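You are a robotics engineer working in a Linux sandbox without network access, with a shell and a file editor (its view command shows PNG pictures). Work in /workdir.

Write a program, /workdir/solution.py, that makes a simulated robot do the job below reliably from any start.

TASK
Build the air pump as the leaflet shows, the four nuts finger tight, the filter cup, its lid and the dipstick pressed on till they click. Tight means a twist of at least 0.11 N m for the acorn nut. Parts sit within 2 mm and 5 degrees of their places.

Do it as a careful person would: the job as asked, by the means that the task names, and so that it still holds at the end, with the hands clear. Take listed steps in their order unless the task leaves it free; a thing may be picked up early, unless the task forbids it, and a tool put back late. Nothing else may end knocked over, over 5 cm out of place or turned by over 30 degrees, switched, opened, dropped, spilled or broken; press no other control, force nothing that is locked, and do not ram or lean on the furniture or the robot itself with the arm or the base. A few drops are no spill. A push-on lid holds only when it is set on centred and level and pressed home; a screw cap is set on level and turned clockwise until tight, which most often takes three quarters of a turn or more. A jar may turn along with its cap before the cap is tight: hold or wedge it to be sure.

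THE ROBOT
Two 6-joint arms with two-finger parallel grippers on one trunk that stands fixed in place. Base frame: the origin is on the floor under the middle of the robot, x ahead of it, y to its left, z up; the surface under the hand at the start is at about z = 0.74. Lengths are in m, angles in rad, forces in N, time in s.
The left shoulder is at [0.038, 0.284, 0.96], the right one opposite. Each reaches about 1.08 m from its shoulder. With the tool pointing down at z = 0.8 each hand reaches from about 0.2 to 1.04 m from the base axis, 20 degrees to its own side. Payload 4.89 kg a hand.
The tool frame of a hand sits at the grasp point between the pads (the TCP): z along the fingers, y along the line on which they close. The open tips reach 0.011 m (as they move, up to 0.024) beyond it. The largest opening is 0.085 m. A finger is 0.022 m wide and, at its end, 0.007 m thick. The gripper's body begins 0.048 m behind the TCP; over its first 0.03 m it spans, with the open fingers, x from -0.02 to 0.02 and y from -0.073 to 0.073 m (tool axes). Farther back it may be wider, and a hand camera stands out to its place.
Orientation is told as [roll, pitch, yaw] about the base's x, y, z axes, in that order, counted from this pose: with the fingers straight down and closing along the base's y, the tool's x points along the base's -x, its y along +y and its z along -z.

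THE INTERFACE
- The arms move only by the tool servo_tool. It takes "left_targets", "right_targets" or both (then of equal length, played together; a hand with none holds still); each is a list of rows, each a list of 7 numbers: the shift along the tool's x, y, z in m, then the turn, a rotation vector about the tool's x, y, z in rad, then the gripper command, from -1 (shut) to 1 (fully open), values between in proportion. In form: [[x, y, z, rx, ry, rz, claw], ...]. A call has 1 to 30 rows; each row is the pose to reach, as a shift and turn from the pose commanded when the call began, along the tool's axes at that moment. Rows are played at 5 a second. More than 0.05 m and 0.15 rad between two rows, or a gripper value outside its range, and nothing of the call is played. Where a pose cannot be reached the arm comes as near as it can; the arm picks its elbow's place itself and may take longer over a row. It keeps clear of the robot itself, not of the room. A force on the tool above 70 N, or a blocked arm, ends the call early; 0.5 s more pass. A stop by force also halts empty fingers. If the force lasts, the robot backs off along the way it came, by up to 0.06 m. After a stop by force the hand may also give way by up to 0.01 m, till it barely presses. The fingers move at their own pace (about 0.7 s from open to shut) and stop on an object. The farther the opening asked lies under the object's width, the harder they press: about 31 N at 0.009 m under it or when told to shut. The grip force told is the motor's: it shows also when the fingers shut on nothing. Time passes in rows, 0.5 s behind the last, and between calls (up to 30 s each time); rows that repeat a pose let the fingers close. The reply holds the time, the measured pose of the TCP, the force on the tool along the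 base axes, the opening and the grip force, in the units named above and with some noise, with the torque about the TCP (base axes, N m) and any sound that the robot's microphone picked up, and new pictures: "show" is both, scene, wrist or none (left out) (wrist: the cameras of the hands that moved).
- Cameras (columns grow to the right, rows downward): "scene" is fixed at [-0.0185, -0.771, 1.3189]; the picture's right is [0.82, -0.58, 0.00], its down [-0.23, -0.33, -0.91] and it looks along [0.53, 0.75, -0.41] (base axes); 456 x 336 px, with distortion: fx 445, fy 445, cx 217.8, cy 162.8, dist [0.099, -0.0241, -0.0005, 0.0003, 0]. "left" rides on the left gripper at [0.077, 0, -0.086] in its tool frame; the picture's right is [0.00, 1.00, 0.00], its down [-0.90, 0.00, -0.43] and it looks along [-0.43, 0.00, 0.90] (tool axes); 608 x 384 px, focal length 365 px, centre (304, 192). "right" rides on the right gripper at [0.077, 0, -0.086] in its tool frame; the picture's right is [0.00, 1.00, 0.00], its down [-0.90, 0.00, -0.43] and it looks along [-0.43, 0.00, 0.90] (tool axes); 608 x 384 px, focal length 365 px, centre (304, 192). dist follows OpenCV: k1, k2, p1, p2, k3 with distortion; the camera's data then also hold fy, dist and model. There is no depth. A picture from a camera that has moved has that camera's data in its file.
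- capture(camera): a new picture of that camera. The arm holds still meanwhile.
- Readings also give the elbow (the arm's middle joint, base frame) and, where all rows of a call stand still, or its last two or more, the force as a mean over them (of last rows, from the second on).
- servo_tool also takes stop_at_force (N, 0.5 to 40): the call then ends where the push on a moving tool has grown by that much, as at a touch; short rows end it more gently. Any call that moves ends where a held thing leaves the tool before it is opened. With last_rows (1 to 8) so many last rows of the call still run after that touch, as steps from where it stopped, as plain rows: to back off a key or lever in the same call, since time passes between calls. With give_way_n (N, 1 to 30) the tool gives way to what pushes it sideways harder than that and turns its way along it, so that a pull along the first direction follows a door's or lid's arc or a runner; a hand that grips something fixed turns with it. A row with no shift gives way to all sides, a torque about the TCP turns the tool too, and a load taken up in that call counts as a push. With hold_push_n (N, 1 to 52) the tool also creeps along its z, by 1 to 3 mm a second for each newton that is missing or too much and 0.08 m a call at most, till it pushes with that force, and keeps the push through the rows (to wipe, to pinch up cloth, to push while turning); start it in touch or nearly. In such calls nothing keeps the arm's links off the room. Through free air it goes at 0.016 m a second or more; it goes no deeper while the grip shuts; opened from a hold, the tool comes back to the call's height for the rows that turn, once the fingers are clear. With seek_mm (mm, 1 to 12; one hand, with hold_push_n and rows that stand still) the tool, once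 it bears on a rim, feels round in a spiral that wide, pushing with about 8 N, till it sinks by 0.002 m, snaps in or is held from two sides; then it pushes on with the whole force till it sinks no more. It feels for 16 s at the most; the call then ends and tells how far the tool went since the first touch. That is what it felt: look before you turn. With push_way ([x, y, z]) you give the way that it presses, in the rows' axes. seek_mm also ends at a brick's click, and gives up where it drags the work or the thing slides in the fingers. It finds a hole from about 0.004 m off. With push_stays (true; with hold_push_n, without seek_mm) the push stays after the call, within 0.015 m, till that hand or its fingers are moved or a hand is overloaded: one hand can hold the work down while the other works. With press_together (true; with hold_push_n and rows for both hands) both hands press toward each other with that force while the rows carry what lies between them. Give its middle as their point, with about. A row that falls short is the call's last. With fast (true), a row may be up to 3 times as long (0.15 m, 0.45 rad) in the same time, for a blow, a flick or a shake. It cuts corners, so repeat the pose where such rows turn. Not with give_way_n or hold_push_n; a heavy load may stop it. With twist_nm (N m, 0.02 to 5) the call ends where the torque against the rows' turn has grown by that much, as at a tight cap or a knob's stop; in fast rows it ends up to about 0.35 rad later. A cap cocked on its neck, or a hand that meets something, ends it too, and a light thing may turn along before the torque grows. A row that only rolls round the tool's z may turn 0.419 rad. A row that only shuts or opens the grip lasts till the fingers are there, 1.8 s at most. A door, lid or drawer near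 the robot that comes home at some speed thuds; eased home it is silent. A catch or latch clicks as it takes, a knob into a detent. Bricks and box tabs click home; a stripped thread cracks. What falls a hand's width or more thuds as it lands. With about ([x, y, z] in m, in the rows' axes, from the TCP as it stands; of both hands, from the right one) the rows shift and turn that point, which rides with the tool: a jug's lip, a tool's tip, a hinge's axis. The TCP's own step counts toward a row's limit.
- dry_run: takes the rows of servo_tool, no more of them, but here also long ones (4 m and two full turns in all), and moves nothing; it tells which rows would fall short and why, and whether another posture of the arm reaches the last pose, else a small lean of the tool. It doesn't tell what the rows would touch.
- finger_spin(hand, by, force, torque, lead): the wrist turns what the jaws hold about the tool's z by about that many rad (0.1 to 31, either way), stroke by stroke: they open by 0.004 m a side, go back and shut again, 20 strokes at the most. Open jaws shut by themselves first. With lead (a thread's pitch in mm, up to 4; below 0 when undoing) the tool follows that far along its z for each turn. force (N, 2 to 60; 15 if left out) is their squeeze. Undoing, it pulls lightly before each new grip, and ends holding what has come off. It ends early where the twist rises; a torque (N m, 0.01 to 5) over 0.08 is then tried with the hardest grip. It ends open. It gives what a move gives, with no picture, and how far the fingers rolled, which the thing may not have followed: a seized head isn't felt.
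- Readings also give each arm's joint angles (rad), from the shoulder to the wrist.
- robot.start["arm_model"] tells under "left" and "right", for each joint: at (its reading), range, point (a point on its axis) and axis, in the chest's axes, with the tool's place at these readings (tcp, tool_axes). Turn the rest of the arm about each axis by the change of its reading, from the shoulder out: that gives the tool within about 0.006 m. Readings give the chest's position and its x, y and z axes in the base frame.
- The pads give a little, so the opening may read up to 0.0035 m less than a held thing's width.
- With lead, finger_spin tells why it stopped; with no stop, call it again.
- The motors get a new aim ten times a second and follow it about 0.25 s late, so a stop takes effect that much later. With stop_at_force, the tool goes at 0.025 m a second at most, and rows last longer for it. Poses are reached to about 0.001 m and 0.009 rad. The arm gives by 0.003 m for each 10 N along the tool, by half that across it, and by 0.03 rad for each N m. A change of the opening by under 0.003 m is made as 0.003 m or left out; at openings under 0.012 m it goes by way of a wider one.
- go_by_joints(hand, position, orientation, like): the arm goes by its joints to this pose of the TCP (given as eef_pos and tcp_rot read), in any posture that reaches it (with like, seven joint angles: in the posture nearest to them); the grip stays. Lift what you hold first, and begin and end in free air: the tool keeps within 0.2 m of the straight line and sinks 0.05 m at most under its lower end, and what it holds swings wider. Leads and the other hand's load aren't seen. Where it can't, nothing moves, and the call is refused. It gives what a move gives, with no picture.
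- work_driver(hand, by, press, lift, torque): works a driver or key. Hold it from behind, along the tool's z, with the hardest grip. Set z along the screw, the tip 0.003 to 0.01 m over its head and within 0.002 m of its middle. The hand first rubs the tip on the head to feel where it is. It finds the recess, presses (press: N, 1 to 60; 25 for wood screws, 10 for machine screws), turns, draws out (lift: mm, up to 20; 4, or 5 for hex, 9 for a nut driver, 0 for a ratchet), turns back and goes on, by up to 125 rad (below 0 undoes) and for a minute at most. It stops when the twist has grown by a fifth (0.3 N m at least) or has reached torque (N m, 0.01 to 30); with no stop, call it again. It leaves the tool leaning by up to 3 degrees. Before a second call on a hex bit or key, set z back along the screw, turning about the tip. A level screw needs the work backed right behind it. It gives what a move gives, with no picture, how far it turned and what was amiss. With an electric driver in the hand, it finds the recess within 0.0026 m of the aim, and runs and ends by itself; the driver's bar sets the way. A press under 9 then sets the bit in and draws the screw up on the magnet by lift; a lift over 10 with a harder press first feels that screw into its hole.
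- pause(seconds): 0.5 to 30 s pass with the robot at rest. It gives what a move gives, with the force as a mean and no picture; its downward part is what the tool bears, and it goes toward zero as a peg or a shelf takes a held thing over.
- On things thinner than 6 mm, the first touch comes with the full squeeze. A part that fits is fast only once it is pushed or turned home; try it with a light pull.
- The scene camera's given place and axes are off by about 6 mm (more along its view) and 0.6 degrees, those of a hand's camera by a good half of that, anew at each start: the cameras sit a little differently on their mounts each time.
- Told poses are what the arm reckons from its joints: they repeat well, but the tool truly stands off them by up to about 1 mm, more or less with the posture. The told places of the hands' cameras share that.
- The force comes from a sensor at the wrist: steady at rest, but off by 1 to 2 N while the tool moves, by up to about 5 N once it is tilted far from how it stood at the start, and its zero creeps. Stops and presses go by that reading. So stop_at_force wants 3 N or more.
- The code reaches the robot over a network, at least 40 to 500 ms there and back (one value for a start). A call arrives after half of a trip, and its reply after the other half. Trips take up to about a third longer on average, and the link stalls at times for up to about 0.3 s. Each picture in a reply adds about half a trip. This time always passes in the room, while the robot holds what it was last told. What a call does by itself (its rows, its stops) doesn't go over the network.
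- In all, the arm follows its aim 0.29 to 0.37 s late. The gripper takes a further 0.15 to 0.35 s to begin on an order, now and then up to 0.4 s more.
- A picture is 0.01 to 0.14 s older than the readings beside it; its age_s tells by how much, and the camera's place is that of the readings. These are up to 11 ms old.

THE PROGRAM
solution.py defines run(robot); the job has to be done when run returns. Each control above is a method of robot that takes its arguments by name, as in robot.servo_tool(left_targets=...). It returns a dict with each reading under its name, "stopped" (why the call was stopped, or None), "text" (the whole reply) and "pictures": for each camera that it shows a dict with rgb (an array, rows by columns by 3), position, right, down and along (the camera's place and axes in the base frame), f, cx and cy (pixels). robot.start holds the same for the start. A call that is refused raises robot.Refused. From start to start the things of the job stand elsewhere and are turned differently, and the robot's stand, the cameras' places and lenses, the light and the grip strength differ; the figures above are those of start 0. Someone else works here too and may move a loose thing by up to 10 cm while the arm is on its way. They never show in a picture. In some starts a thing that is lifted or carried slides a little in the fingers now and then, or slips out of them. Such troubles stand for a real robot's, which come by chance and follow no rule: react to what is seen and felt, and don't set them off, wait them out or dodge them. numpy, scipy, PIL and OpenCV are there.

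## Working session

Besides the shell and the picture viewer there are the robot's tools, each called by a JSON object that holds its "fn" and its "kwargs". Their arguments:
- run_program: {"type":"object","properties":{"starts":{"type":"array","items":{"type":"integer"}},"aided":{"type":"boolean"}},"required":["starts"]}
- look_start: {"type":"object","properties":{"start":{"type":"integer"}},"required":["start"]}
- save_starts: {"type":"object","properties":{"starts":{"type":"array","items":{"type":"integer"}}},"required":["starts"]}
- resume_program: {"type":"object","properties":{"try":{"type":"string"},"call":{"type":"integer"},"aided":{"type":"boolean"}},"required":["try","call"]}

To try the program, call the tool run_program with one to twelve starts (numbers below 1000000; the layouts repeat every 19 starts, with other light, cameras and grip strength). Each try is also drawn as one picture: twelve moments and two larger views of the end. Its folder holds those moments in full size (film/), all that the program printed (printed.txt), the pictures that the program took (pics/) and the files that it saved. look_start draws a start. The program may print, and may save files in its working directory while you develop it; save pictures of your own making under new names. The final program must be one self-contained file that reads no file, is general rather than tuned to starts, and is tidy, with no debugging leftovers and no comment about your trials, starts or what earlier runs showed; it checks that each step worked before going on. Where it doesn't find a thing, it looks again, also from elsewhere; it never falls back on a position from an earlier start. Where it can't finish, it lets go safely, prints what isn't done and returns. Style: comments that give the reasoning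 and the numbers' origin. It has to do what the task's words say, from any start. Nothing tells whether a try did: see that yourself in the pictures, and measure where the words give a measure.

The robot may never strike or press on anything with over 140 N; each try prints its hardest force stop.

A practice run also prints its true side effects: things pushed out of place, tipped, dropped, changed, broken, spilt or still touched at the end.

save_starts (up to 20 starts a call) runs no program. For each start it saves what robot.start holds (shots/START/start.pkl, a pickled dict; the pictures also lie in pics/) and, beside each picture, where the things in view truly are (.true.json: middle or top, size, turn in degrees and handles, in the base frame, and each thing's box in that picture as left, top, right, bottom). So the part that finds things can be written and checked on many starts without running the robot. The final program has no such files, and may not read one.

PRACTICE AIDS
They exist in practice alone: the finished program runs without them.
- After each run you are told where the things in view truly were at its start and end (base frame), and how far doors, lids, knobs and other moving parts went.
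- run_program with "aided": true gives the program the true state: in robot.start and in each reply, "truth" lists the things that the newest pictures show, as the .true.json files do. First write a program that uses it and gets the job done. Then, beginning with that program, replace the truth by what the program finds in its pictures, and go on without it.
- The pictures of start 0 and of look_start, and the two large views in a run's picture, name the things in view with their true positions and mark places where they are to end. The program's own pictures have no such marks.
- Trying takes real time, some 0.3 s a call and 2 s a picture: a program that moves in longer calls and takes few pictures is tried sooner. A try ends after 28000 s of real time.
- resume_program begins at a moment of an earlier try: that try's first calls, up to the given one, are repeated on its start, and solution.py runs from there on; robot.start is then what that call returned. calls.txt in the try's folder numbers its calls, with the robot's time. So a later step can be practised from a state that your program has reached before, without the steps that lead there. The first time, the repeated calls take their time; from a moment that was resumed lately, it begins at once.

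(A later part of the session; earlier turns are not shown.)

```bash
cd /workdir && cat src/d_parts.py src/e_bench.py
```

```text
# ---------------------------------------------------------------------------------------------
# The kit. A part's frame is at the middle of its underside, turned as it sits on the pump. The
# pump's frame is on the bench under the piston, with x toward the flywheel.
# ---------------------------------------------------------------------------------------------
STUDS = [(19.5, 31), (-19.5, -31), (19.5, -31), (-19.5, 31)]        # crosswise, as nuts are tightened
DECK, STUD_TOP, TUBE, TUBE_TOP, POCKET, SPIGOT = 84.5, 195.4, -52.3, 61.2, 11.6, 4.0
PUMP = Shape(
    [prism(slab(114, 140.2, 1, 0, x=-11.1), 6.3), lathe((109.4, 50.6), (109.4, 65.9))[:, ::-1] + (0, 0, 58.1)]
    + [lathe((7.7, DECK), (7.7, STUD_TOP - 1.3), (5.2, STUD_TOP), x=x, y=y) for x, y in STUDS],
    rims=[slab(58.1, 82.3, 7.8, DECK), ring(32, 134.8), ring(11.9, TUBE_TOP, TUBE), ring(21.8, TUBE_TOP, TUBE)]
    + [ring(5.2, STUD_TOP, x, y) for x, y in STUDS]
    + [ring(6.5, 8.6, x, y) for x in (-56.2, 34.1) for y in (60.4, -60.4)],
    screens=[np.vstack([slab(76, 100, 14, 6), slab(76, 100, 14, 76), slab(64, 88, 10, DECK - 0.5)]),
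             lathe((36, 100), (36, 134.5)), lathe((21.8, 0), (21.8, TUBE_TOP), x=TUBE)])


@dataclasses.dataclass(eq=False)
class Kind:
    name: str
    shape: Shape
    paint: str
    turns: int                  # in how many turns about its axis it is the same; 0 for a round one
    width: float                # mm between the pads, which close along its x
    waist: float                # mm: the height at which the pads take it
    depths: tuple               # mm by which the finger tips may reach past the waist, the best first
    rests: tuple = (UPRIGHT,)   # the ways it can lie
    count: int = 1
    levels: tuple = (0, 9)      # mm over the bench at which it may rest, the likeliest first
    crosswise: float = None     # mm between pads that close along its y, where that is another grip
    face: Shape = None          # the flat outline by which it is sought, if not by its colour

    @property
    def height(self):
        return self.shape.corners[:, 2].max()

    def resting(self, rest, spot, yaw):
        """Its pose when it rests with its waist over a spot of a level surface."""
        axes = turn(z=yaw) @ rest
        waist = axes[:, 2] * self.waist * MM * (1, 1, 0)
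        return pose(spot - waist - (self.shape.corners @ axes[2]).min() * UP, axes)

    def boxes(self):
        """Its bodies as ranges in mm with a rounding."""
        for body in self.shape.bodies:
            low, high = body.min(0) / MM, body.max(0) / MM
            radius = np.linalg.norm(body[:, :2] / MM - (low + high)[:2] / 2, axis=1).max()
            yield *zip(low, high), (high - low)[:2].min() / 2 if radius < 0.51 * (high - low)[:2].max() else 0


def flat(*loops):
    return Shape([], loops)


PLATE_FACE = flat(slab(58, 82, 8, 0), *(ring(9.2, 0, x, y) for x, y in STUDS))


def plate(name, paint, thickness, openings, depths, waist=None, extras=(), **more):
    """A part with the stack's outline and the four holes for the studs."""
    top = slab(58, 82, 8, thickness)
    holes = [ring(9.2, thickness, x, y) for x, y in STUDS] + [ring(size, thickness, 0, y) for size, y in openings]
    shape = Shape([prism(slab(58, 82, 8, 0), thickness), *extras], [top] if thickness > 5 else [], holes)
    return Kind(name, shape, paint, 1 if extras else 2, 58, thickness / 2 if waist is None else waist, depths,
                crosswise=None if extras else 82, face=PLATE_FACE, **more)


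def valve(name, paint):
    return Kind(name, Shape([lathe((16.7, 0), (16.7, 13.5)), lathe((5, 13.5), (5, 15.7))], [ring(16.7, 13.5)]),
                paint, 0, 16.7, 9.5, (3.5, 2), (UPRIGHT, ON_SIDE))


def nut_shape():
    foot, shoulder = ring(16.2, 0, corners=6), ring(16.2, 12.5, corners=6)
    dome = lathe((13, 12.5), *[(13 * np.cos(angle), 13.5 + 6.5 * np.sin(angle)) for angle in np.linspace(0, 1.4, 5)])
    flats = [[foot[side - 1], foot[side], shoulder[side], shoulder[side - 1]] for side in (0, 2, 4)]
    return Shape([np.vstack([foot, shoulder]), dome], flats)


NIPPLE = [lathe(*steps)[:, [0, 2, 1]] * (1, -1, 1) + (0, 0, 11.5)
          for steps in ([(14, 41), (14, 46)], [(7.5, 46), (7.5, 57.6)])]
RACKED = (21, 9, 0)         # on the board's rails, on the board, on the bench
BASE_GASKET = plate("base gasket", "green", 1.5, [(40.2, 0)], (5, 3, 0.4), levels=RACKED)
CYLINDER = plate("finned cylinder", "red", 60, [(44.6, 0)], (12, 4), waist=50)
COPPER_GASKET = plate("copper gasket", "copper", 2, [(41.2, 0)], (5, 3, 0.4), levels=RACKED)
VALVE_PLATE = plate("valve plate", "metal", 8, [(18.2, POCKET), (18.2, -POCKET)], (6, 3), levels=RACKED)
INTAKE_VALVE, OUTLET_VALVE = valve("intake valve", "blue"), valve("outlet valve", "brass")
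HEAD_GASKET = plate("head gasket", "dark grey", 1.5, [(19.5, POCKET), (19.5, -POCKET)], (5, 3, 0.4), levels=RACKED)
HEAD = plate("cylinder head", "metal", 26, [], (9, 5, 2), waist=18,
             extras=[lathe((12.2, 26), (12.2, 33.2), y=SPIGOT), *NIPPLE])
WASHER = Kind("washer", Shape([lathe((16.6, 0), (16.6, 1.6))], holes=[ring(9, 1.6)]), "metal", 0, 16.8, 0.8,
              (2.5, 0.4), count=4, levels=(19, 9, 0), face=flat(ring(16.6, 0), ring(9, 0)))
NUT = Kind("acorn nut", nut_shape(), "brass", 6, 16.2, 9.5, (6.5, 4, 2.5, 1.5), (ON_SIDE, UPRIGHT), count=4, crosswise=14)
CUP = Kind("filter cup", Shape([lathe((43, 0), (43, 10)), lathe((38.6, 10), (38.6, 18.5))], [ring(32.5, 18.5)]),
           "black", 0, 43, 6, (3, 1.5))
ELEMENT = Kind("filter element", Shape([lathe((30, 0), (30, 23))], [ring(30, 23)], [ring(13.5, 23)]),
               "brass", 0, 30, 17, (4, 2), (UPRIGHT, ON_SIDE))
LID = Kind("filter lid", Shape([lathe((44.8, 0), (44.8, 27.5), (42, 29))], [ring(42, 29)]), "orange", 0, 44.8, 18, (7, 3))
DIPSTICK = Kind("dipstick", Shape([lathe((3.8, 0), (3.8, 38.5)), lathe((11.5, 38.5), (11.5, 46)),
                                   lathe((20, 46), (20, 63))]), "brass", 0, 20, 55, (6, 3), (ON_SIDE,))
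KINDS = [BASE_GASKET, CYLINDER, COPPER_GASKET, VALVE_PLATE, INTAKE_VALVE, OUTLET_VALVE, HEAD_GASKET, HEAD,
         WASHER, NUT, CUP, ELEMENT, LID, DIPSTICK]


@dataclasses.dataclass(eq=False)
class Part:
    kind: Kind
    frame: np.ndarray
    score: float = 0.0

    @property
    def waist(self):
        return apply(self.frame, (0, 0, self.kind.waist * MM))

    @property
    def lying(self):
        return self.frame[2, 2] < 0.5

    def solids(self):
        return [block(self.frame, *box) for box in self.kind.boxes()]
# ---------------------------------------------------------------------------------------------
# The bench: what stands on it, and how it is found in pictures
# ---------------------------------------------------------------------------------------------
SURE = 0.45         # true parts score 0.6 to 0.95, the best false matches about 0.3


class Agreement:
    """How well a flat outline agrees with an overhead view at each spot, turned its best way."""

    def __init__(self, mosaic, face, yaws):
        self.mosaic = mosaic
        maps = np.array([mosaic.scan(face, pose(mosaic.eye - FAR * UP, turn(z=yaw))) for yaw in yaws])
        self.scores, self.yaws = maps.max(0), np.array(yaws)[maps.argmax(0)]

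    def best(self, most, weight):
        return [pose(self.mosaic.on_level((column, row), self.mosaic.eye[2] - FAR), turn(z=self.yaws[row, column]))
                for column, row in peaks(self.scores * weight, 0.12, 9, most)]


class Bench:
    def __init__(self, pump):
        self.pump = pump
        self.height = pump[2, 3]
        self.loose, self.built = [], []
        self.fixed = [block(pump, (-600, 900), (-1500, 1500), (-50, 0)),           # the bench top
                      block(pump, (-68, 46), (-70, 70), (0, 6.5)),                 # base plate
                      block(pump, (-37, 37), (-50, 50), (0, DECK), 12),            # crankcase
                      block(pump, (-12, 12), (-56, 56), (25, 60)),                 # its plugs
                      block(pump, (30, 52), (-12, 12), (46, 70)),                  # hub
                      block(pump @ pose((0, 0, 58.1 * MM), turn(y=np.pi / 2)), (-55, 55), (-55, 55), (50, 66), 55),
                      post(pump, TUBE, 0, 11, (0, TUBE_TOP)), post(pump, 0, 0, 18, (DECK, 135)),
                      *(post(pump, x, y, 4, (DECK, STUD_TOP)) for x, y in STUDS)]
        # Until they are measured, all that may stand beside and behind the pump is kept clear of.
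        self.fittings = [block(pump, (-260, 90), (-700, 520), (0, 70)), block(pump, (90, 500), (-1200, 520), (0, 280))]

    def solids(self, without=(), loose=True, slack=0.0):
        parts = self.built + (self.loose if loose else [])
        return Solids(self.fixed + self.fittings
                      + [solid for part in parts if part not in without for solid in part.solids()], slack)

    def spot(self, x, y, z=0.0):
        return apply(self.pump, np.array([x, y, z]) * MM)

    def local(self, point):
        return apply(inverse(self.pump), point) / MM

    def overhead(self, views, level, pitch):
        """A view from above of all that the arms can reach of the bench, true for a level in mm."""
        return overhead(views, self.spot(-260, -580), self.spot(260, 560), self.height + level * MM, pitch * MM)

    def measure_fittings(self, views):
        """Finds the plates' board, the washers' strip and the feet of the two leaflet stands."""
        mosaic = self.overhead(views, 9, 2)
        yaws = bearing(self.pump[:, 0]) + np.arange(-12, 13, 2) * DEG
        fittings = []
        for width, length in ((170, 220), (48, 250)):
            wood = cv2.blur(mosaic.paint("wood"), (width // 2, length // 2))
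            face = flat(slab(width, length, 1, 0))
            if fittings:        # the board would hold the strip's outline too
                wood[mosaic.outline(Shape([prism(slab(190, 240, 1, 0), 1)]), frame) > 0] = 0
            found = Agreement(mosaic, face, yaws).best(1, (wood / max(wood.max(), 0.3)) ** 6)
            if not found:
                return False
            frame = shifted(fit(face, found[0], [mosaic], (0.005, 0.005, 0, 0, 0, 0.02)), -9 * MM * UP)
            fittings.append(block(frame, (-width / 2, width / 2), (-length / 2, length / 2), (0, 9)))
        # The strip carries four pegs for the washers and, at its far end, a tube.
        fittings += [post(frame, 0, y, 6, (0, 18.5)) for y in (100, 50, 0, -50)] + [post(frame, 0, -100, 10.5, (0, 66))]
        mosaic = self.overhead(views, 0, 2)
        # The pump's leaflet leans back by 28 degrees.
        foot = self.stand_foot(mosaic, 235)
        fittings.append(block(foot @ pose(axes=turn(y=28 * DEG)), (-2, 200), (-220, 220), (-30, 305)))
        # The one beside it shows its back: a thin foot, two ribs, and the sheet leaning over them.
        foot = self.stand_foot(mosaic, -220)
        fittings += [block(foot, (-2, 200), (-215, 215), (0, 4)),
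                     block(foot @ pose((0.038, 0, 0.27), turn(y=-30 * DEG)), (-8, 12), (-220, 220), (-320, 6))]
        fittings += [block(foot @ pose(axes=turn(y=15 * DEG)), (7, 100), (y - 8, y + 8), (0, 230)) for y in (125, -125)]
        # Farther to the right stands another kit.
        self.fittings = fittings + [block(self.pump, (-230, 500), (-1200, -600), (0, 120)),
                                    block(self.pump, (90, 500), (-1200, -560), (0, 280))]
        return True

    def stand_foot(self, mosaic, y):
        """The clearest straight edge, 420 mm long, behind the row of fittings; as a pose at its middle."""
        along = np.arange(-245, 246, 5)[:, None] * MM
        yaws = bearing(self.pump[:, 0]) + np.arange(-14, 14.1, 0.4)[:, None] * DEG
        lines = np.array([along * heading(yaw + np.pi / 2) for yaw in yaws[:, 0]])
        feet = []
        for x in range(84, 230):
            points = self.spot(x, y) + lines
            cosine, sine = (sample(field, mosaic.pixels(points)) for field in mosaic.grain)
            scores = cv2.blur(cosine * np.cos(2 * yaws) - sine * np.sin(2 * yaws), (85, 1))[:, 42:-42]
            line_number, middle = np.unravel_index(scores.argmax(), scores.shape)
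            feet.append((scores.max(), pose(points[line_number, 42 + middle], turn(z=yaws[line_number, 0]))))
        # A printed frame runs just behind the edge, so the nearest of the clear lines counts. If
        # there is none, the stand is taken to be as near as it could stand.
        clear = 0.9 * max(0.55, *(score for score, _ in feet))
        return next((foot for score, foot in feet if score > clear), pose(self.spot(84, y), self.pump[:3, :3]))

    def good_views(self, kind, frame, views, solids):
        """The three nearest views that show most of a part."""
        low, high = kind.shape.corners.min(0), kind.shape.corners.max(0)
        probes = apply(frame, (low + high) / 2 + 0.35 * (high - low) * [(0, 0, 1), (1, 1, 1), (1, -1, 1), (-1, 1, 1), (-1, -1, 1)])
        chosen = []
        for view in sorted(views, key=lambda view: np.linalg.norm(view.eye - probes[0])):
            shown = sample(view.free, view.pixels(probes)) > 0.5
            if shown.sum() >= 4 and (shown & ~solids.hide(view.eye, probes)).sum() >= 4 and len(chosen) < 3:
                chosen.append(view)
        return chosen

    def recognise(self, views, kinds, known=()):
        """The parts of these kinds that the views show, apart from the known ones."""
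        solids, maps = self.solids(loose=False), {}
        found = list(known)
        for attempt in range(3):
            wanted = [kind for kind in kinds if attempt < len(kind.levels)
                      and sum(part.kind is kind for part in found + self.built) < kind.count]
            guesses = []
            for kind in wanted:
                level = kind.levels[attempt]
                starts = (self.by_face(kind, views, level, maps) if kind.face else
                          self.by_colour(kind, views, level, solids))
                for frames in starts:
                    x, y, _ = self.local(frames[0][:3, 3])
                    if not (-260 < x < 230 and abs(y) < 580) or any(clash(Part(kind, frames[0]), part) for part in found):
                        continue
                    seen = self.good_views(kind, frames[0], views, solids)
                    if seen:
                        first = max((locate(kind, frame, seen[:1], (4, 3, 2, 1)) for frame in frames), key=score_of)
                        if first.score > 0.3:
                            guesses.append(locate(kind, first.frame, seen))
            for part in sorted(guesses, key=score_of, reverse=True):
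                if (part.score > SURE and not any(clash(part, other) for other in found + self.built)
                        and sum(other.kind is part.kind for other in found + self.built) < part.kind.count):
                    found.append(part)
        return found[len(known):]

    def by_face(self, kind, views, level, maps):
        """Lists of likely poses, one for each spot where the kind's flat outline seems to be."""
        pitch = 2 if kind.width > 30 else 1
        top = 6 * round((level + kind.shape.bodies[0][:, 2].max() / MM) / 6)
        if (kind.face, top) not in maps:
            yaws = np.arange(0, np.pi, 6 * DEG) if kind.turns else [0.0]
            maps[kind.face, top] = Agreement(self.overhead(views, top, pitch), kind.face, yaws)
        agreement = maps[kind.face, top]
        coloured = cv2.blur(agreement.mosaic.paint(kind.paint), (int(kind.width / pitch),) * 2)
        for frame in agreement.best(3 + kind.count, np.minimum(1, 2.5 * coloured)):
            frame[2, 3] = self.height + level * MM
            # The head may point either way, and a plate that slid off its rails lies aslant.
            others = ([turn(z=np.pi)] if kind.turns == 1 else
                      [turn(y=20 * DEG), turn(y=-20 * DEG)] if kind.levels is RACKED else [])
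            yield [frame] + [frame @ pose(axes=axes) for axes in others]

    def by_colour(self, kind, views, level, solids):
        """Lists of likely poses, one for each patch of the kind's colour that is thick enough."""
        patches, level = [], self.height + level * MM
        for view in sorted(views, key=lambda view: view.eye[2]):
            size = kind.width * MM * view.focal / (view.eye[2] - level)
            for pixel in peaks(cv2.GaussianBlur(view.paint(kind.paint), (0, 0), size / 3), 0.4, int(size), 12):
                spot = view.on_level(pixel, level + 10 * MM)
                patches.append((np.linalg.norm(spot - view.eye), spot - 10 * MM * UP, view))
        taken = []
        for _, spot, view in sorted(patches, key=lambda patch: patch[0]):
            if any(np.linalg.norm(spot - other) < 8 * MM for other in taken):
                continue
            taken.append(spot)
            if solids.distances(spot[None] + 12 * MM * UP).min() < 0 or solids.hide(view.eye, spot + 12 * MM * UP)[0]:
                continue
            frames = [kind.resting(rest, spot, yaw) for rest in kind.rests for yaw in
                      (np.arange(0, 360, 20) if rest is ON_SIDE else (0, 30) if kind.turns else (0,)) * np.array(DEG)]
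            frames = [view.centred(kind.shape, frame, kind.paint) for frame in frames]
            colourings = [view.colouring(kind.shape, frame, kind.paint) for frame in frames]
            merits = np.array([inside - around for inside, around in colourings])
            best = [frames[index] for index in np.argsort(-merits)[:5] if merits[index] > max(0.3, merits.max() - 0.15)]
            if best:
                yield best


def judge(kind, frame, views):
    """From 0 to 1: how well the views bear out a part's edges and colour."""
    scores = []
    for view in views:
        inside, around = view.colouring(kind.shape, frame, kind.paint)
        # A small part would also fit inside a larger one of its colour, but not with a clear margin.
        scores.append(view.support(kind.shape, frame) * min(1, inside / 0.75) * (1 if kind.face else 1 - around))
    return float(np.mean(scores))


def locate(kind, frame, views, spreads=(4, 3, 2, 1.5, 1, 1)):
    """A resting part, fitted to the views from a pose near the true one."""
    rise, slant = (0.004 if kind.face or len(views) > 1 else 0.0005), (0.1 if kind.levels is RACKED else 0)
    spin = 0.3 if kind.turns or frame[2, 2] < 0.5 else 0
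    frame = fit(kind.shape, frame, views, (0.01, 0.01, rise, slant, slant, spin), spreads)
    return Part(kind, frame, judge(kind, frame, views))


def in_fingers(kind, frame, view):
    """A held part's pose, from a guess. Between the pads it can only shift and turn in their plane."""
    axes = view.tool[:3, :3]
    firm = fit(kind.shape, frame, [view], (0.0005, 0.0002, 0.0002, 0.003, 0.02, 0.003), (3, 2, 1.5, 1, 1), axes)
    # One view hardly tells a shift across the fingers from one along them. What slides is drawn
    # down by its weight, so that is tried, and believed only if it fits clearly better.
    slid = [fit(kind.shape, shifted(frame, -drop * UP), [view], (0.0003, 0.0002, 0.003, 0.003, 0.2, 0.003),
                (5, 3, 2, 1.5, 1, 1), axes) for drop in np.arange(0, 10, 2) * MM]
    return max([firm, *slid], key=lambda found: view.support(kind.shape, found) + 0.06 * (found is firm))


def score_of(part):
    return part.score


def clash(part, other):
    """Whether two findings are of one thing, as they lie in each other."""
    return any(Solids(a.solids()).distances(b.waist[None]).min() < 3 * MM for a, b in ((part, other), (other, part)))
```

```bash
cd /workdir && cat src/f_grasps.py
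```

```text
# ---------------------------------------------------------------------------------------------
# Choosing how to take a part and how to set it down
# ---------------------------------------------------------------------------------------------
FROM_ABOVE = np.array([[0, 1, 0], [1, 0, 0], [0, 0, -1.0]])     # the tool in a part's frame, closing along its x
STEEPEST = 64 * DEG     # a hand that leans more has its wrist on the bench


@dataclasses.dataclass
class Hold:
    """A way to hold a part: the tool's pose in the part's frame, and the opening on it."""
    tool: np.ndarray
    width: float
    cost: float
    rough: bool = False     # the part will turn in the closing fingers, so its pose there is not known


@dataclasses.dataclass
class Transfer:
    arm: Arm
    hold: Hold
    opening: float          # before the grip
    goal: np.ndarray        # the part's pose when it is let go
    cost: float


@dataclasses.dataclass
class Seat:
    """Where a part is to end. It meets what guides it `entry` mm above that."""
    kind: Kind
    frame: np.ndarray
    entry: float
    span: float                              # mm between finger tips that press on its top
    clicks: bool = False
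    leans: tuple = (0, 9, -9, 18, -18)       # degrees between the hand and the part's axis

    def raised(self, height):
        return shifted(self.frame, height * MM * UP)


def hold_at(waist, axes, width, across, depth, cost, rough=False):
    """The hold that has the waist `depth` mm from the finger tips and `across` mm off the pads' middle."""
    place = waist - axes @ (across * MM, 0, tip_reach(width * MM) - depth * MM)
    return Hold(pose(place, axes), width * MM, cost, rough)


def holds_of(kind, leans):
    """The holds of a kind with the hand at these angles (degrees) to its axis, the surest first."""
    grips = [(0, kind.width)] + ([(90, kind.crosswise)] if kind.crosswise else [])
    if kind.turns == 1:
        grips.append((180, kind.width))
    offsets = (0, 12, -12, 24, -24) if kind.width > 50 else (0, 2.5, -2.5, 5, -5)
    holds = [hold_at(kind.waist * MM * UP, turn(z=spin * DEG) @ turn(x=lean * DEG) @ FROM_ABOVE, width, across, depth,
                     0.5 * rank + 1.5 * abs(across) / max(offsets) + 3 * (width > 80))
             for spin, width in grips for lean in leans for across in offsets for rank, depth in enumerate(kind.depths)]
    return sorted(holds, key=lambda hold: hold.cost)


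def rough_holds(part):
    """Holds that are not square to a part, for one that lies too close to something for a true hold."""
    corners = part.kind.shape.corners @ part.frame[:3, :3].T
    middle = (part.kind.height / 2 if part.kind.height < 0.03 else part.kind.waist * MM) * UP
    holds = []
    for side, lean, cant, depth in itertools.product(np.arange(0, 360, 15) * DEG, np.arange(-45, 46, 15) * DEG,
                                                     (0, 12, -12), (4, 2)):
        axes = tool_axes(side, lean) @ turn(x=cant * DEG)
        width = np.ptp(corners @ axes[:, 1]) / MM
        if width < min(80, 1.6 * part.kind.width):
            # A leaning hand takes the part with the lower half of its pads, to keep their corners off the bench.
            holds.append(hold_at(middle, part.frame[:3, :3].T @ axes, width, -7 * axes[2, 0], depth,
                                 4 + width / 20 + abs(lean) + abs(cant) / 8 - depth / 8, rough=True))
    return sorted(holds, key=lambda hold: hold.cost)


def depth_of(kind, hold):
    """How far the tool has to draw back till its finger tips are clear of the part."""
    return tip_reach(hold.width) - apply(inverse(hold.tool), kind.shape.corners)[:, 2].min()


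@functools.cache
def same_turns(kind):
    """The turns about its axis that leave a part as it is."""
    count = kind.turns or 24
    return np.array([pose(axes=turn(z=2 * np.pi * step / count)) for step in range(count)])


def cheapest(arm, tools, openings, solids, bound=np.inf):
    """The cost and number of the tool pose with least against it: an awkward arm, a leaning hand, little room.

    The cost is inf if none can be had at all the openings for less than `bound`.
    """
    tools = np.array(tools)
    leans = np.arccos(np.minimum(1, -tools[:, 2, 2].clip(-1)))
    # The two fingers have to reach down about equally far.
    costs = np.array([2 * lean ** 2 + 0.6 * arm.strain(tool) if lean < STEEPEST and abs(tool[2, 1]) < 0.25 else np.inf
                      for tool, lean in zip(tools, leans)])
    hands = [gripper_balls(round(opening, 4)) for opening in openings]
    groups = ([(fingers, 3 * MM, 0.25) for fingers, _, _ in hands] + [(links, 12 * MM, 0.5) for _, links, _ in hands]
              + [(hands[0][2], 12 * MM, 1.0)])
    for balls, ample, weight in groups:
        alive = np.flatnonzero(costs < bound)
        if len(alive):
            room = solids.clearance(moved_balls(tools[alive], balls))
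            costs[alive] += np.where(room < 0, np.inf, weight * np.maximum(0, 1 - room / ample))
    for number in np.argsort(costs):
        # The arm also has to be able to come and go.
        tool = tools[number]
        if costs[number] < bound and all(
                arm.clearance(near, [], solids) > 0.005 and solids.clearance(moved_balls(near, hands[0][2])) > 0
                for near in (tool, backed(tool, 0.02), backed(tool, 0.04), shifted(tool, 0.025 * UP))):
            if arm.escape(backed(tool, 0.04), tool[2, 3] + 0.24, hands[0][2:], solids):
                return costs[number], number
    return np.inf, None


def best_pick(arm, part, hold, solids, bound):
    """The cheapest of a hold's equal turns on a part as it lies: the cost, the turned hold, the opening."""
    best = np.inf, hold, OPEN
    turned = hold.tool[None] if hold.rough else same_turns(part.kind) @ hold.tool
    for margin, extra in ((6 * MM, 0), (3 * MM, 0.8)):      # between each pad and the part, before they close
        opening = min(OPEN, hold.width + 2 * margin)
        cost, number = cheapest(arm, part.frame @ turned, (opening, hold.width), solids, min(bound, best[0]) - extra)
        if number is not None:
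            best = cost + extra, dataclasses.replace(hold, tool=turned[number]), opening
    return best


def best_place(arm, hold, goals, solids, bound=np.inf):
    """The cheapest of some poses to let a held part go at, and its cost."""
    cost, number = cheapest(arm, goals @ hold.tool, (min(OPEN, hold.width + 7 * MM), hold.width), solids, bound)
    return cost, None if number is None else goals[number]


def release_pose(arm, hold, seat, solids):
    """The cost of bringing a part to its seat with a hold, and the lowest pose down to which the hand can go along."""
    for height in (*range(8), *range(8, 80, 4)):
        if height < max(1, seat.entry - 6):
            cost, goal = best_place(arm, hold, seat.raised(height) @ same_turns(seat.kind), solids)
            if goal is not None:
                return cost + min(1.0, height / 8), goal
    return np.inf, None


class Planner:
    """The ways to bring one part nearer to its seat. Each gives a Transfer, or None if it cannot be done."""

    def __init__(self, bench, arms, part, seat):
        self.bench, self.arms, self.seat, self.kind = bench, arms, seat, part.kind
        self.origin, self.solids = part.waist, bench.solids([part])

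    def transfer(self, part, holds, place):
        """A cheap way to take the part with one of the holds; `place` gives the cost and pose of letting it go.

        The first arm is preferred. The surest holds come first, so the search ends after a few finds.
        """
        best, finds = Transfer(None, None, OPEN, None, np.inf), 0
        for hold, (rank, arm) in itertools.product(holds, enumerate(self.arms)):
            if hold.cost >= best.cost - 0.3 or finds == 12:
                break
            cost = hold.cost + 0.6 * rank
            pick_cost, turned, opening = best_pick(arm, part, hold, self.solids, best.cost - cost)
            if pick_cost < np.inf:
                place_cost, goal = place(arm, turned)
                finds += goal is not None
                if cost + pick_cost + place_cost < best.cost:
                    best = Transfer(arm, turned, opening, goal, cost + pick_cost + place_cost)
        return best if finds else None

    def spots(self):
        """Roomy spots on the bench, from which an arm can take the part on to its seat; the nearest first."""
        def reaches(arm, point):
            return any(arm.joints(pose(point + 0.03 * UP, tool_axes(side))) is not None for side in (0, np.pi))

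        seat = self.seat.frame[:3, 3]
        arms = [arm for arm in self.arms if reaches(arm, seat)]
        spots = np.array([self.bench.spot(x, y) for x in range(-185, 101, 15) for y in range(-540, 451, 15)])
        room = self.solids.distances(spots + 5 * MM * UP)[1:].min(0) - self.kind.width * MM / 2
        costs = (np.linalg.norm(spots - self.origin, axis=1) + np.linalg.norm(spots - seat, axis=1)
                 + 12 * np.maximum(0, 0.06 - room))
        chosen = []
        for index in np.argsort(costs):
            spot = spots[index]
            if (room[index] > 0.025 and len(chosen) < 12 and all(math.dist(spot, other) > 0.05 for other in chosen)
                    and any(reaches(arm, spot * 1.03) for arm in arms)):
                chosen.append(spot)
        return chosen

    def set_down(self, arm, hold, choices):
        """The cost and pose of the best place on the bench; `choices` are stacks of poses, the likeliest first."""
        # A finger's corner may reach the bench first; the part then drops these last millimetres.
        hand = moved_balls(choices[0][0] @ hold.tool, np.vstack(gripper_balls(hold.width)))
        drop = max(0.6 * MM, self.bench.height + 0.2 * MM - (hand[:, 2] - hand[:, 3]).min())
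        best = np.inf, None
        for number, goals in enumerate(choices if drop < 3.5 * MM else ()):
            extra = 0.1 * number + drop / (3 * MM)
            cost, goal = best_place(arm, hold, pose(drop * UP) @ goals, self.solids, best[0] - extra)
            if goal is not None:
                best = cost + extra, shifted(goal, -drop * UP)
        return best

    def to_seat(self, part):
        holds = holds_of(self.kind, self.seat.leans)
        if self.kind is NUT:        # to be turned, it is held by two flats on the tool's axis
            holds = [hold for hold in holds if hold.width < 15 * MM and np.hypot(*hold.tool[:2, 3]) < 0.1 * MM]
        return self.transfer(part, holds, lambda arm, hold: release_pose(arm, hold, self.seat, self.solids))

    def to_stand(self, part):
        """Stands the part upright where it is easily taken again."""
        if self.kind is DIPSTICK or not self.spots:
            return None
        # A lying part is taken with the hand leaning one way and let go with it leaning the other way.
        leans = (54, -54, 45, -45, 36, -36) if part.lying else (0, 9, -9, 18, -18, 27, -27, 36, -36)
        choices = [np.array([self.kind.resting(UPRIGHT, spot, yaw) for yaw in np.arange(0, 360, 20) * DEG])
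                   for spot in self.spots]
        return self.transfer(part, holds_of(self.kind, leans), lambda arm, hold: self.set_down(arm, hold, choices))

    def to_open_spot(self, part):
        """Moves a part, as it rests, to where the hand has room to take it on, or just out of another one's way."""
        holds = holds_of(self.kind, range(-126, 127, 9)) + rough_holds(part)
        holds = list(itertools.islice((hold for hold in holds if any(
            best_pick(arm, part, hold, self.solids, np.inf)[0] < np.inf for arm in self.arms)), 60))
        # To take a lying part on, the hand leans toward its top; the easiest such postures are tried first.
        options = [(min(arm.strain(pose(spot, tool_axes(way + side * np.pi, (0.5 - side) * 80 * DEG)))
                        for arm in self.arms for side in (0, 1)) + 0.15 * number, way, spot)
                   for number, spot in enumerate(self.spots if holds else ()) for way in np.arange(0, 360, 45) * DEG]
        for _, way, spot in sorted(options, key=lambda option: option[0])[:40]:
            goal = self.kind.resting(part.frame[:3, :3], spot, way - bearing(part.frame[:3, 2]))
            transfer = self.transfer(part, holds, lambda arm, hold: self.set_down(arm, hold, [goal[None]]))
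            if transfer and (self.kind is not self.seat.kind or self.to_seat(Part(self.kind, goal))
                             or self.to_stand(Part(self.kind, goal))):
                return transfer
        return None
```

```bash
cd /workdir && cat src/g_job.py
```

```text
# ---------------------------------------------------------------------------------------------
# The job
# ---------------------------------------------------------------------------------------------
BENCH_HEIGHT = 0.74     # as the task tells it; the pump's fit corrects it
PITCH = 1.25            # mm: the studs are M8
PUSHES = (14, 23, 34)   # push fits take 6 to 30 N, and the sensor may be off by a few


class Job:
    def __init__(self, robot):
        self.robot = robot
        self.arms = [Arm(robot, "left"), Arm(robot, "right")]
        self.bench = None
        self.busy = None            # the arm that is over the bench
        self.held = None            # the part in its fingers
        self.hold = None
        self.last_seen = None       # where to look first for the part that is wanted

    # ----- moving and looking -----------------------------------------------------------------
    def solids(self, without=()):
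        if self.bench is None:      # nothing on the bench is as high as the hands are at the start
            return Solids([block(pose(), (150, 2000), (-2000, 2000), (0, 1045))])
        return self.bench.solids(without)

    def use(self, arm):
        """Parks the other arm beside the bench, so that the two never meet."""
        for other in self.arms:
            if other is not arm and self.busy in (other, None):
                other.travel(pose((0.35, 0.7 * other.side, 1.12), tool_axes(np.pi)), self.solids())
        self.busy = arm

    def look(self, arm, target, distance, tilt=15, earlier=(), without=()):
        """A view of a point, from about `tilt` degrees off the vertical and from another side than the earlier ones."""
        self.use(arm)
        solids, hand = self.solids(), gripper_balls(arm.opening)
        screens = self.solids(without)
        options = []
        for side, slant, farther in itertools.product(np.arange(0, 360, 30) * DEG, (0, 15, 30, 45), (0, 0.05, 0.11)):
            axes = tool_axes(side, (slant - 25.45) * DEG)
            camera = pose(axes=axes) @ arm.mount
            # The point is put a little above the picture's middle, clear of the fingers.
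            sight = camera[:3, :3] @ unit(np.array([0, -0.1, 1]))
            tool = pose(target - (distance + farther) * sight - camera[:3, 3], axes)
            angles, now = arm.joints(tool), arm.joints(arm.aim)
            if angles is not None:
                alike = sum(max(0, 1 - angle_between(sight, target - view.eye) / (35 * DEG)) for view in earlier)
                options.append((abs(slant - tilt) / 30 + 12 * farther + arm.strain(tool) + 4 * alike
                                + (0 if now is None else 0.1 * abs(angles - now)[5]), tool))
        options.sort(key=lambda option: option[0])
        probes = target + 0.008 * np.array([(0, 0, 0), (1, 0, 0), (-1, 0, 0), (0, 1, 0), (0, -1, 0)])
        for hidden_allowed in (0, 2, 5):
            for _, tool in options:
                hidden = screens.hide((tool @ arm.mount)[:3, 3], probes).sum() if hidden_allowed < 5 else 0
                if hidden <= hidden_allowed and arm.clearance(tool, hand, solids) > 0.008 and arm.path(arm.aim, tool, solids):
                    arm.travel(tool, solids)
                    return arm.picture()
        return None

    def nearest_arms(self, point):
        return sorted(self.arms, key=lambda arm: np.linalg.norm(apply(arm.mirror, arm.shoulder) - point)
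                      - 0.15 * (arm is self.busy))

    def glance(self, target, distance, **how):
        """A list with the view of the first arm that can take it."""
        for arm in self.nearest_arms(target):
            view = self.look(arm, target, distance, **how)
            if view:
                return [view.mask_fingers()]
        return []

    # ----- getting to know the bench ----------------------------------------------------------
    def find_pump(self):
        """The pump's pose to a few mm, from high above."""
        body = Shape([prism(slab(114, 140, 1, 0, x=-11), 6.3), prism(slab(74, 100, 12, 6), 80)])
        for x, y in ((0.55, 0.1), (0.8, 0.15), (0.55, -0.3), (0.55, 0.45), (0.35, 0), (0.8, -0.3)):
            for view in self.glance(np.array([x, y, BENCH_HEIGHT]), 0.52, tilt=0):
                tries = []
                for pixel in peaks(cv2.blur(view.paint("pump blue"), (91, 91)), 0.15, 61, 3):
                    spot = view.on_level(pixel, BENCH_HEIGHT + 0.02) - 0.02 * UP
                    for yaw in np.arange(-30, 31, 6) * DEG:
                        frame = view.centred(body, pose(spot, turn(z=yaw)), "pump blue")
                        for _ in range(2):
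                            frame[:3, 3] = view.on_level(view.pixels(view.slide(PUMP, frame, 30)[:3, 3]), BENCH_HEIGHT)
                        frame = fit(PUMP, frame, [view], (0.01, 0.01, 0.005, 0, 0, 0.1))
                        tries.append((view.support(PUMP, frame), frame))
                score, frame = max(tries, key=lambda scored: scored[0], default=(0, None))
                if score > 0.55:
                    return frame
        raise Failed("the pump is nowhere to be seen")

    def survey(self):
        """Measures the pump, both cameras' mounts, the fittings and the loose parts."""
        self.bench = Bench(self.find_pump())
        views = []
        for arm in self.nearest_arms(self.bench.spot(0, 0)):
            own, agreement = [], 0
            for tilt in (15, 30, 30, 30, 45, 45):
                own += filter(None, [self.look(arm, self.bench.spot(0, 0, 142), 0.25, tilt, own)])
                if len(own) >= 4:
                    pump, mount = calibrate(PUMP, self.bench.pump, own)
                    agreement = np.median([min(view.support(PUMP, pump), view.support(finger_shape(view.gap), view.tool))
                                           for view in own])
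                    if agreement > 0.7:     # a true fit has about 0.8 of its edges borne out
                        break
            if agreement < 0.5:
                raise Failed(f"the {arm.name} camera does not show the pump as it should be")
            arm.mount = mount
            if views:
                shift = self.bench.pump[:3, 3] - pump[:3, 3]
                arm.rebase(shift)
                for view in own:
                    view.tool, view.camera = shifted(view.tool, shift), shifted(view.camera, shift)
            else:
                self.bench = Bench(pump)
            for x, y in ((-130, 130), (60, 130), (60, 380), (-130, 380)):
                own += filter(None, [self.look(arm, self.bench.spot(x, y * arm.side), 0.36, 0)])
            views += [view.mask_fingers() for view in own]
        if not self.bench.measure_fittings(views):
            raise Failed("the board with the plates or the strip with the washers is not to be seen")
        self.bench.loose = self.bench.recognise(views, KINDS)
        # What is still missing may be hidden by the pump, and would be in the way there.
        for x, y in ((95, 0), (-95, 0)):
            if len(self.bench.loose) < sum(kind.count for kind in KINDS):
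                self.bench.loose += self.bench.recognise(self.glance(self.bench.spot(x, y), 0.28, tilt=0),
                                                         KINDS, self.bench.loose)

    def find(self, kind):
        """The loose parts of a kind; if none is known, it is sought where it was last and then all over the bench."""
        near = self.bench.spot(0, 0) if self.last_seen is None else self.last_seen
        spots = [self.bench.spot(x, y) for x, y in itertools.product((-130, 90), (0, -150, 150, -310, 310, -470, 450))]
        spots.sort(key=lambda spot: np.linalg.norm(spot - near))
        looks = [(near, 0.3, 0), (near, 0.25, 30)]
        looks += [(spot, 0.3, 0) for spot in spots] + [(spot, 0.22, 30) for spot in spots]
        views = []
        for target, distance, tilt in looks:
            if any(part.kind is kind for part in self.bench.loose):
                break
            views += self.glance(target, distance, tilt=tilt, earlier=views[-1:] if tilt else ())
            self.bench.loose += self.bench.recognise(views[-2:], KINDS, self.bench.loose)
        parts = [part for part in self.bench.loose if part.kind is kind]
        if not parts:
            raise Failed(f"no {kind.name} is to be seen")
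        return parts

    def update(self, part, views):
        """Measures a loose part anew; one that the last view does not show is struck from the list."""
        others = [other for other in self.bench.loose if other is not part]
        found = locate(part.kind, part.frame, views)
        if len(views) == 1:
            # At first sight from near by, other ways of lying are weighed too.
            rivals = self.bench.recognise(views, [part.kind], others)
            found = max([found] + [rival for rival in rivals if clash(rival, part)], key=score_of)
        if judge(part.kind, found.frame, views[-1:]) < 0.8 * SURE or any(clash(found, other) for other in others):
            self.bench.loose = others + self.bench.recognise(views[-1:], [part.kind], others)
            raise Mishap(f"the {part.kind.name} is not where it was")
        part.frame, part.score = found.frame, found.score

    # ----- taking and putting down ------------------------------------------------------------
    def choose(self, parts, seat):
        """Which of these parts to take, how, and whether straight to the seat."""
        arms = sorted(self.arms, key=lambda arm: arm is not self.busy)
        for way in (Planner.to_seat, Planner.to_stand, Planner.to_open_spot):
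            for part in sorted(parts, key=lambda part: part.lying):
                if part.kind is seat.kind or way is Planner.to_open_spot:
                    transfer = way(Planner(self.bench, arms, part, seat), part)
                    if transfer:
                        return transfer, part, way is Planner.to_seat
        return None, parts[0], False

    def fetch(self, seat):
        """Takes a part for a seat; gives the pose to put it down at if it cannot go straight there."""
        transfer, part, _ = self.choose(self.find(seat.kind), seat)
        self.last_seen = part.waist
        arms = [transfer.arm] if transfer else self.nearest_arms(part.waist)
        view = next(filter(None, (self.look(arm, part.waist, 0.16 + part.kind.width * MM / 2, without=[part])
                                  for arm in arms)), None)
        if view is None:
            raise Mishap(f"no camera can be brought to the {part.kind.name}")
        self.update(part, [view.mask_fingers()])
        transfer, part, straight = self.choose([part], seat)
        if transfer is None:        # what lies closest to it has to go first
            near = sorted((other for other in self.bench.loose if 0 < math.dist(other.waist, part.waist) < 0.08),
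                          key=lambda other: math.dist(other.waist, part.waist))
            transfer, part, straight = self.choose(near or [part], seat)
        if transfer is None:
            raise Failed(f"there is no way to grip the {seat.kind.name} where it lies")
        self.use(transfer.arm)
        self.take(part, transfer, view)
        return None if straight else transfer.goal

    def take(self, part, transfer, first_view):
        """Looks at a part once more from just above, grips it and lifts it."""
        arm, hold, kind = transfer.arm, transfer.hold, part.kind
        arm.opening = transfer.opening
        depth = depth_of(kind, hold)
        arm.travel(backed(part.frame @ hold.tool, max(0.04, depth + 0.02)), self.solids())
        self.update(part, [first_view, arm.picture().mask_fingers()])
        tool = part.frame @ hold.tool
        arm.settle(backed(tool, depth + 3 * MM))
        # A thin part on a flat top is taken with the finger tips on that top. They reach farther
        # as they close, so the hand draws back by that much after the touch.
        growth = tip_reach(hold.width) - tip_reach(transfer.opening)
        tips = moved_balls(backed(tool, -1.5 * MM), gripper_balls(hold.width)[0])
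        grounded = kind.height < 3 * MM and self.solids([part]).clearance(tips) < -0.5 * MM
        touched = arm.feel((depth + 3 * MM + grounded * (growth + 2 * MM)) * tool[:3, 2], 5)
        if touched and (tool[:3, 3] - arm.measured[:3, 3]) @ tool[:3, 2] > 2 * MM:
            raise Mishap(f"a finger met something over the {kind.name}")
        if touched and growth > 1.2 * MM:
            arm.play([backed(arm.aim, growth - 0.7 * MM)])
        arm.grip(hold.width - 10 * MM)
        # The pads give by up to 3.5 mm, and a part may turn in them to its narrowest.
        widths = [hold.width, *([kind.width * MM] if hold.rough else []), *([kind.crosswise * MM] if kind is NUT else [])]
        if not min(widths) - 4 * MM < arm.gap < max(widths) + 2 * MM:
            raise Mishap(f"the fingers did not close on the {kind.name}")
        # The pads have drawn the part to their middle.
        gripped = inverse(arm.measured) @ part.frame
        gripped[1, 3] -= apply(gripped, kind.waist * MM * UP)[1]
        self.bench.loose.remove(part)
        self.held, self.hold = part, dataclasses.replace(hold, tool=inverse(gripped), width=arm.gap)
        arm.load = moved_balls(gripped, np.vstack([box_balls(x, y, z, 9, 1) for x, y, z, _ in kind.boxes()]))
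        arm.move(shifted(arm.aim, 0.025 * UP))

    def still_held(self):
        """Empty fingers close on to the opening asked, 10 mm under the part's width."""
        return self.held is not None and self.busy.gap > self.hold.width - 3.5 * MM

    def look_in_hand(self):
        """Measures how the part sits in the fingers, since it may have slid on the way."""
        arm, kind = self.busy, self.held.kind
        view = arm.picture().mask_fingers()
        arm.unloaded = np.array(arm.reading("mean force"))
        if not self.still_held():
            raise Mishap(f"the {kind.name} has slipped out of the fingers")
        if not self.hold.rough:
            frame = in_fingers(kind, view.tool @ inverse(self.hold.tool), view)
            self.hold = dataclasses.replace(self.hold, tool=inverse(frame) @ view.tool)

    def let_go(self):
        """Opens just enough and rises clear of the part."""
        arm, rise = self.busy, depth_of(self.held.kind, self.hold) + 8 * MM
        arm.grip(self.hold.width + 7 * MM)
        self.held, arm.load = None, None
        arm.move(shifted(arm.aim, rise * UP))

    def put_down(self, goal):
        """Sets the held part down by feel, where it is to rest at this pose."""
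        arm, part = self.busy, self.held
        above = shifted(goal, 0.014 * UP)
        arm.travel(above @ self.hold.tool, self.solids())
        self.look_in_hand()
        arm.move(above @ self.hold.tool)
        arm.feel(-0.02 * UP, 4)
        part.frame = goal
        self.last_seen = part.waist
        self.bench.loose.append(part)
        self.let_go()

    def recover(self):
        """Frees the hand after a mishap; a part that it still holds is put back where it lay."""
        arm = self.busy
        arm.ease()
        if self.held and not self.still_held():
            self.last_seen = np.array([*arm.measured[:2, 3], self.bench.height])
            self.held, arm.load = None, None
        if not self.held:
            arm.grip(max(arm.opening, arm.gap + 6 * MM))
        arm.move(shifted(arm.aim, 0.04 * UP))
        if self.held:
            self.put_down(self.held.frame)

    # ----- setting in -------------------------------------------------------------------------
    def set_in(self, seat):
        """Brings the held part over its seat and lowers it by feel; tells whether it got all the way."""
        arm = self.busy
        # The part never sits in the fingers quite as planned. The last way is felt, so it may be a little tighter.
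        tight = self.bench.solids(slack=1.5 * MM)
        for _ in range(3):
            _, goal = release_pose(arm, self.hold, seat, self.solids())
            if goal is None:
                _, goal = release_pose(arm, self.hold, seat, tight)
            if goal is None:
                break
            over = pose(seat.raised(seat.entry + 7)[:3, 3], goal[:3, :3])
            arm.travel(over @ self.hold.tool, self.solids())
            self.look_in_hand()
            if best_place(arm, self.hold, goal[None], tight)[1] is None:
                continue
            arm.settle(over @ self.hold.tool)
            if self.lower(seat, goal):
                return goal[2, 3] < seat.frame[2, 3] + 1.5 * MM
            arm.move(over @ self.hold.tool)
        raise Mishap(f"the {seat.kind.name} does not go onto its seat")

    def lower(self, seat, goal):
        """Feels the held part down to a pose; tells whether it got there."""
        def lacking():
            return (arm.measured @ inverse(self.hold.tool))[2, 3] - goal[2, 3]

        arm = self.busy
        # A nut stops on the start of the thread, and what clicks stops 4 mm over its seat.
        enough = (seat.entry - 1 if seat.kind is NUT else 5.5 if seat.clicks else 1.5) * MM
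        for _ in range(3):
            before = lacking()
            arm.feel(-(before + 1.5 * MM) * UP, 5)
            if lacking() < enough or lacking() > before - 1.5 * MM:
                break
        if lacking() > enough and seat.kind is not NUT:
            arm.press(10, seek_mm=3)
            arm.ease()
        if not self.still_held():
            raise Mishap(f"the {seat.kind.name} has slipped out of the fingers")
        return lacking() < enough + (2.5 * MM if seat.kind is NUT else 0)

    def screw_on(self):
        """Runs the held nut down its stud till the twist is well over the 0.11 N m that count as tight."""
        arm, travelled = self.busy, 0
        self.held, arm.load = None, None
        for _ in range(6):
            # Each call ends with the fingers open.
            arm.note(self.robot.finger_spin(hand=arm.name, by=20, force=20, torque=0.2, lead=PITCH))
            arm.aim, arm.opening, arm.sureness = arm.measured, arm.gap, 0
            travelled += PITCH * arm.reply["fingers rolled"] / (2 * np.pi)
            reason = str(arm.reply["stopped"])
            # The thread takes the nut 7.5 mm down; a twist before that is not yet the washer.
            tight = "torque asked" in reason and travelled > 6
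            if tight or "nothing" in reason:
                break
        arm.move(shifted(arm.aim, 0.025 * UP))
        return tight

    def push_home(self):
        """Pushes harder step by step, till there is a click or the fingers slide down the part."""
        arm = self.busy
        clicks, floor = arm.clicks, arm.measured[2, 3] - 8 * MM
        for force in PUSHES:
            arm.press(force)
            if arm.clicks > clicks or arm.measured[2, 3] < floor:
                break
        arm.ease()

    def tamp(self, part, seat):
        """Presses a part home with the finger tips on its top."""
        kind = seat.kind
        top = kind.shape.bodies[0 if kind is HEAD else -1][:, 2].max() * UP
        holds = [hold_at(top, turn(x=lean * DEG) @ FROM_ABOVE, seat.span, 0, -11 * abs(np.sin(lean * DEG)), 0)
                 for lean in (0, 9, -9, 18, -18, 27, -27)]
        solids = self.solids([part])
        plans = [(*release_pose(arm, hold, seat, solids), arm, hold) for arm in self.arms for hold in holds]
        _, goal, arm, hold = min(plans, key=lambda plan: plan[0] - 0.5 * (plan[2] is self.busy))
        if goal is None:
            return
        self.use(arm)
        arm.opening = hold.width
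        over = pose(seat.raised(min(seat.entry, 60) + 10)[:3, 3], goal[:3, :3]) @ hold.tool
        arm.travel(over, self.solids())
        arm.tare()
        arm.feel((goal @ hold.tool)[:3, 3] - over[:3, 3] - 2.5 * MM * UP, 8)
        if seat.clicks:
            self.push_home()
        arm.move(over)

    def seen_on(self, part, seat):
        """Whether pictures show the part on its seat; if so, its pose is set to what they show."""
        kind, views = seat.kind, []
        for tilt in (30, 15, 30):
            views += self.glance(apply(seat.frame, kind.height * UP), 0.17, tilt=tilt, earlier=views, without=[part])
            if views:
                frame = fit(kind.shape, seat.frame, views, (0.001, 0.001, 0.002, 0.02, 0.02, 0.3 if kind is NUT else 0.01))
                off = inverse(seat.frame) @ frame
                # Heights are seen less surely than places, and a part that hangs on its guides is far higher.
                if (judge(kind, frame, views) > 0.35 and np.hypot(*off[:2, 3]) < 2 * MM and abs(off[2, 3]) < 3 * MM
                        and angle_between(off[:3, 2], UP) < 4 * DEG):
                    part.frame = frame
                    return True
        return False

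    def fasten(self, seat):
        """Puts the held part on its seat for good."""
        def clicks():
            return sum(arm.clicks for arm in self.arms)

        part, before = Part(seat.kind, seat.frame), clicks()
        self.last_seen = seat.frame[:3, 3] * (1, 1, 0) + self.bench.height * UP
        self.set_in(seat)
        tight = seat.kind is not NUT or self.screw_on()
        if seat.clicks and clicks() == before:
            self.push_home()
        if self.held:
            self.hold.tool = inverse(seat.frame) @ self.busy.aim        # the fingers may have slid down it
            self.let_go()
        self.bench.built.append(part)
        if seat.clicks and clicks() == before:
            self.tamp(part, seat)
        if not self.seen_on(part, seat):
            if seat.kind is not NUT:
                self.tamp(part, seat)
            if not self.seen_on(part, seat):
                raise Mishap(f"the {seat.kind.name} is not on its seat")
        if not tight or seat.clicks and clicks() == before:
            raise Failed(f"the {seat.kind.name} is on, but not fast")

    def install(self, seat):
        """Gets a part onto a seat, by way of the bench where needed; gives its pose there."""
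        self.last_seen, troubled, done = None, False, len(self.bench.built)
        for arm in self.arms:
            arm.shunned.clear()
        for _ in range(12):
            try:
                if troubled:
                    self.recover()
                    troubled = False
                stopover = self.fetch(seat)
                if stopover is None:
                    self.fasten(seat)
                    return self.bench.built[-1].frame
                self.put_down(stopover)
            except (Mishap, self.robot.Refused) as mishap:
                print(f"Trying again: {mishap}.")
                del self.bench.built[done:]
                self.busy.shunned.append(self.busy.bound_for)
                troubled = True
        raise Failed(f"the {seat.kind.name} could not be fitted")

    def build(self):
        """The leaflet's steps. Heights are those of the parts' undersides over the bench."""
        def at(x, y, z, base=None):
            middle = self.bench.spot(0, 0) if base is None else base[:3, 3]
            return pose((*middle[:2], self.bench.height), self.bench.pump[:3, :3]) @ pose(np.array([x, y, z]) * MM)

        def stack(kind, z):
            return self.install(Seat(kind, at(0, 0, z), STUD_TOP - z, 44))

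        stack(BASE_GASKET, DECK)
        stack(CYLINDER, 86)
        stack(COPPER_GASKET, 146)
        valve_plate = stack(VALVE_PLATE, 148)
        self.install(Seat(INTAKE_VALVE, at(0, POCKET, 151, valve_plate), 5, 0))
        self.install(Seat(OUTLET_VALVE, at(0, -POCKET, 151, valve_plate), 5, 0))
        stack(HEAD_GASKET, 156)
        head = stack(HEAD, 157.5)
        for x, y in STUDS:
            self.install(Seat(WASHER, at(x, y, 183.5), STUD_TOP - 183.5, 10))
        for x, y in STUDS:
            self.install(Seat(NUT, at(x, y, 185.1), STUD_TOP - 185.1, 0, leans=(0,)))
        cup = self.install(Seat(CUP, at(0, SPIGOT, 183.5, head), 7.5, 28, clicks=True))
        self.install(Seat(ELEMENT, at(0, 0, 192.5, cup), 9.5, 14))
        self.install(Seat(LID, at(0, 0, 193.5, cup), 22, 15, clicks=True))
        self.install(Seat(DIPSTICK, at(TUBE, 0, 15.2), 46, 0, clicks=True, leans=(27, -27, 36, -36, 45, -45)))

    def withdraw(self):
        """Puts down what is still held and takes the hands away."""
        try:
            if self.held:
                self.recover()
            self.use(None)
        except (Failed, Mishap) as trouble:
            print(f"The hands stay where they are: {trouble}.")


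def run(robot):
    job = Job(robot)
    try:
        job.survey()
        job.build()
        print("The pump is built.")
    except (Failed, Mishap, robot.Refused) as trouble:
        built = [part.kind for part in job.bench.built] if job.bench else []
        print(f"Stopped: {trouble}.")
        print("Not fitted: " + ", ".join(kind.name for kind in KINDS if built.count(kind) < kind.count) + ".")
    job.withdraw()
```

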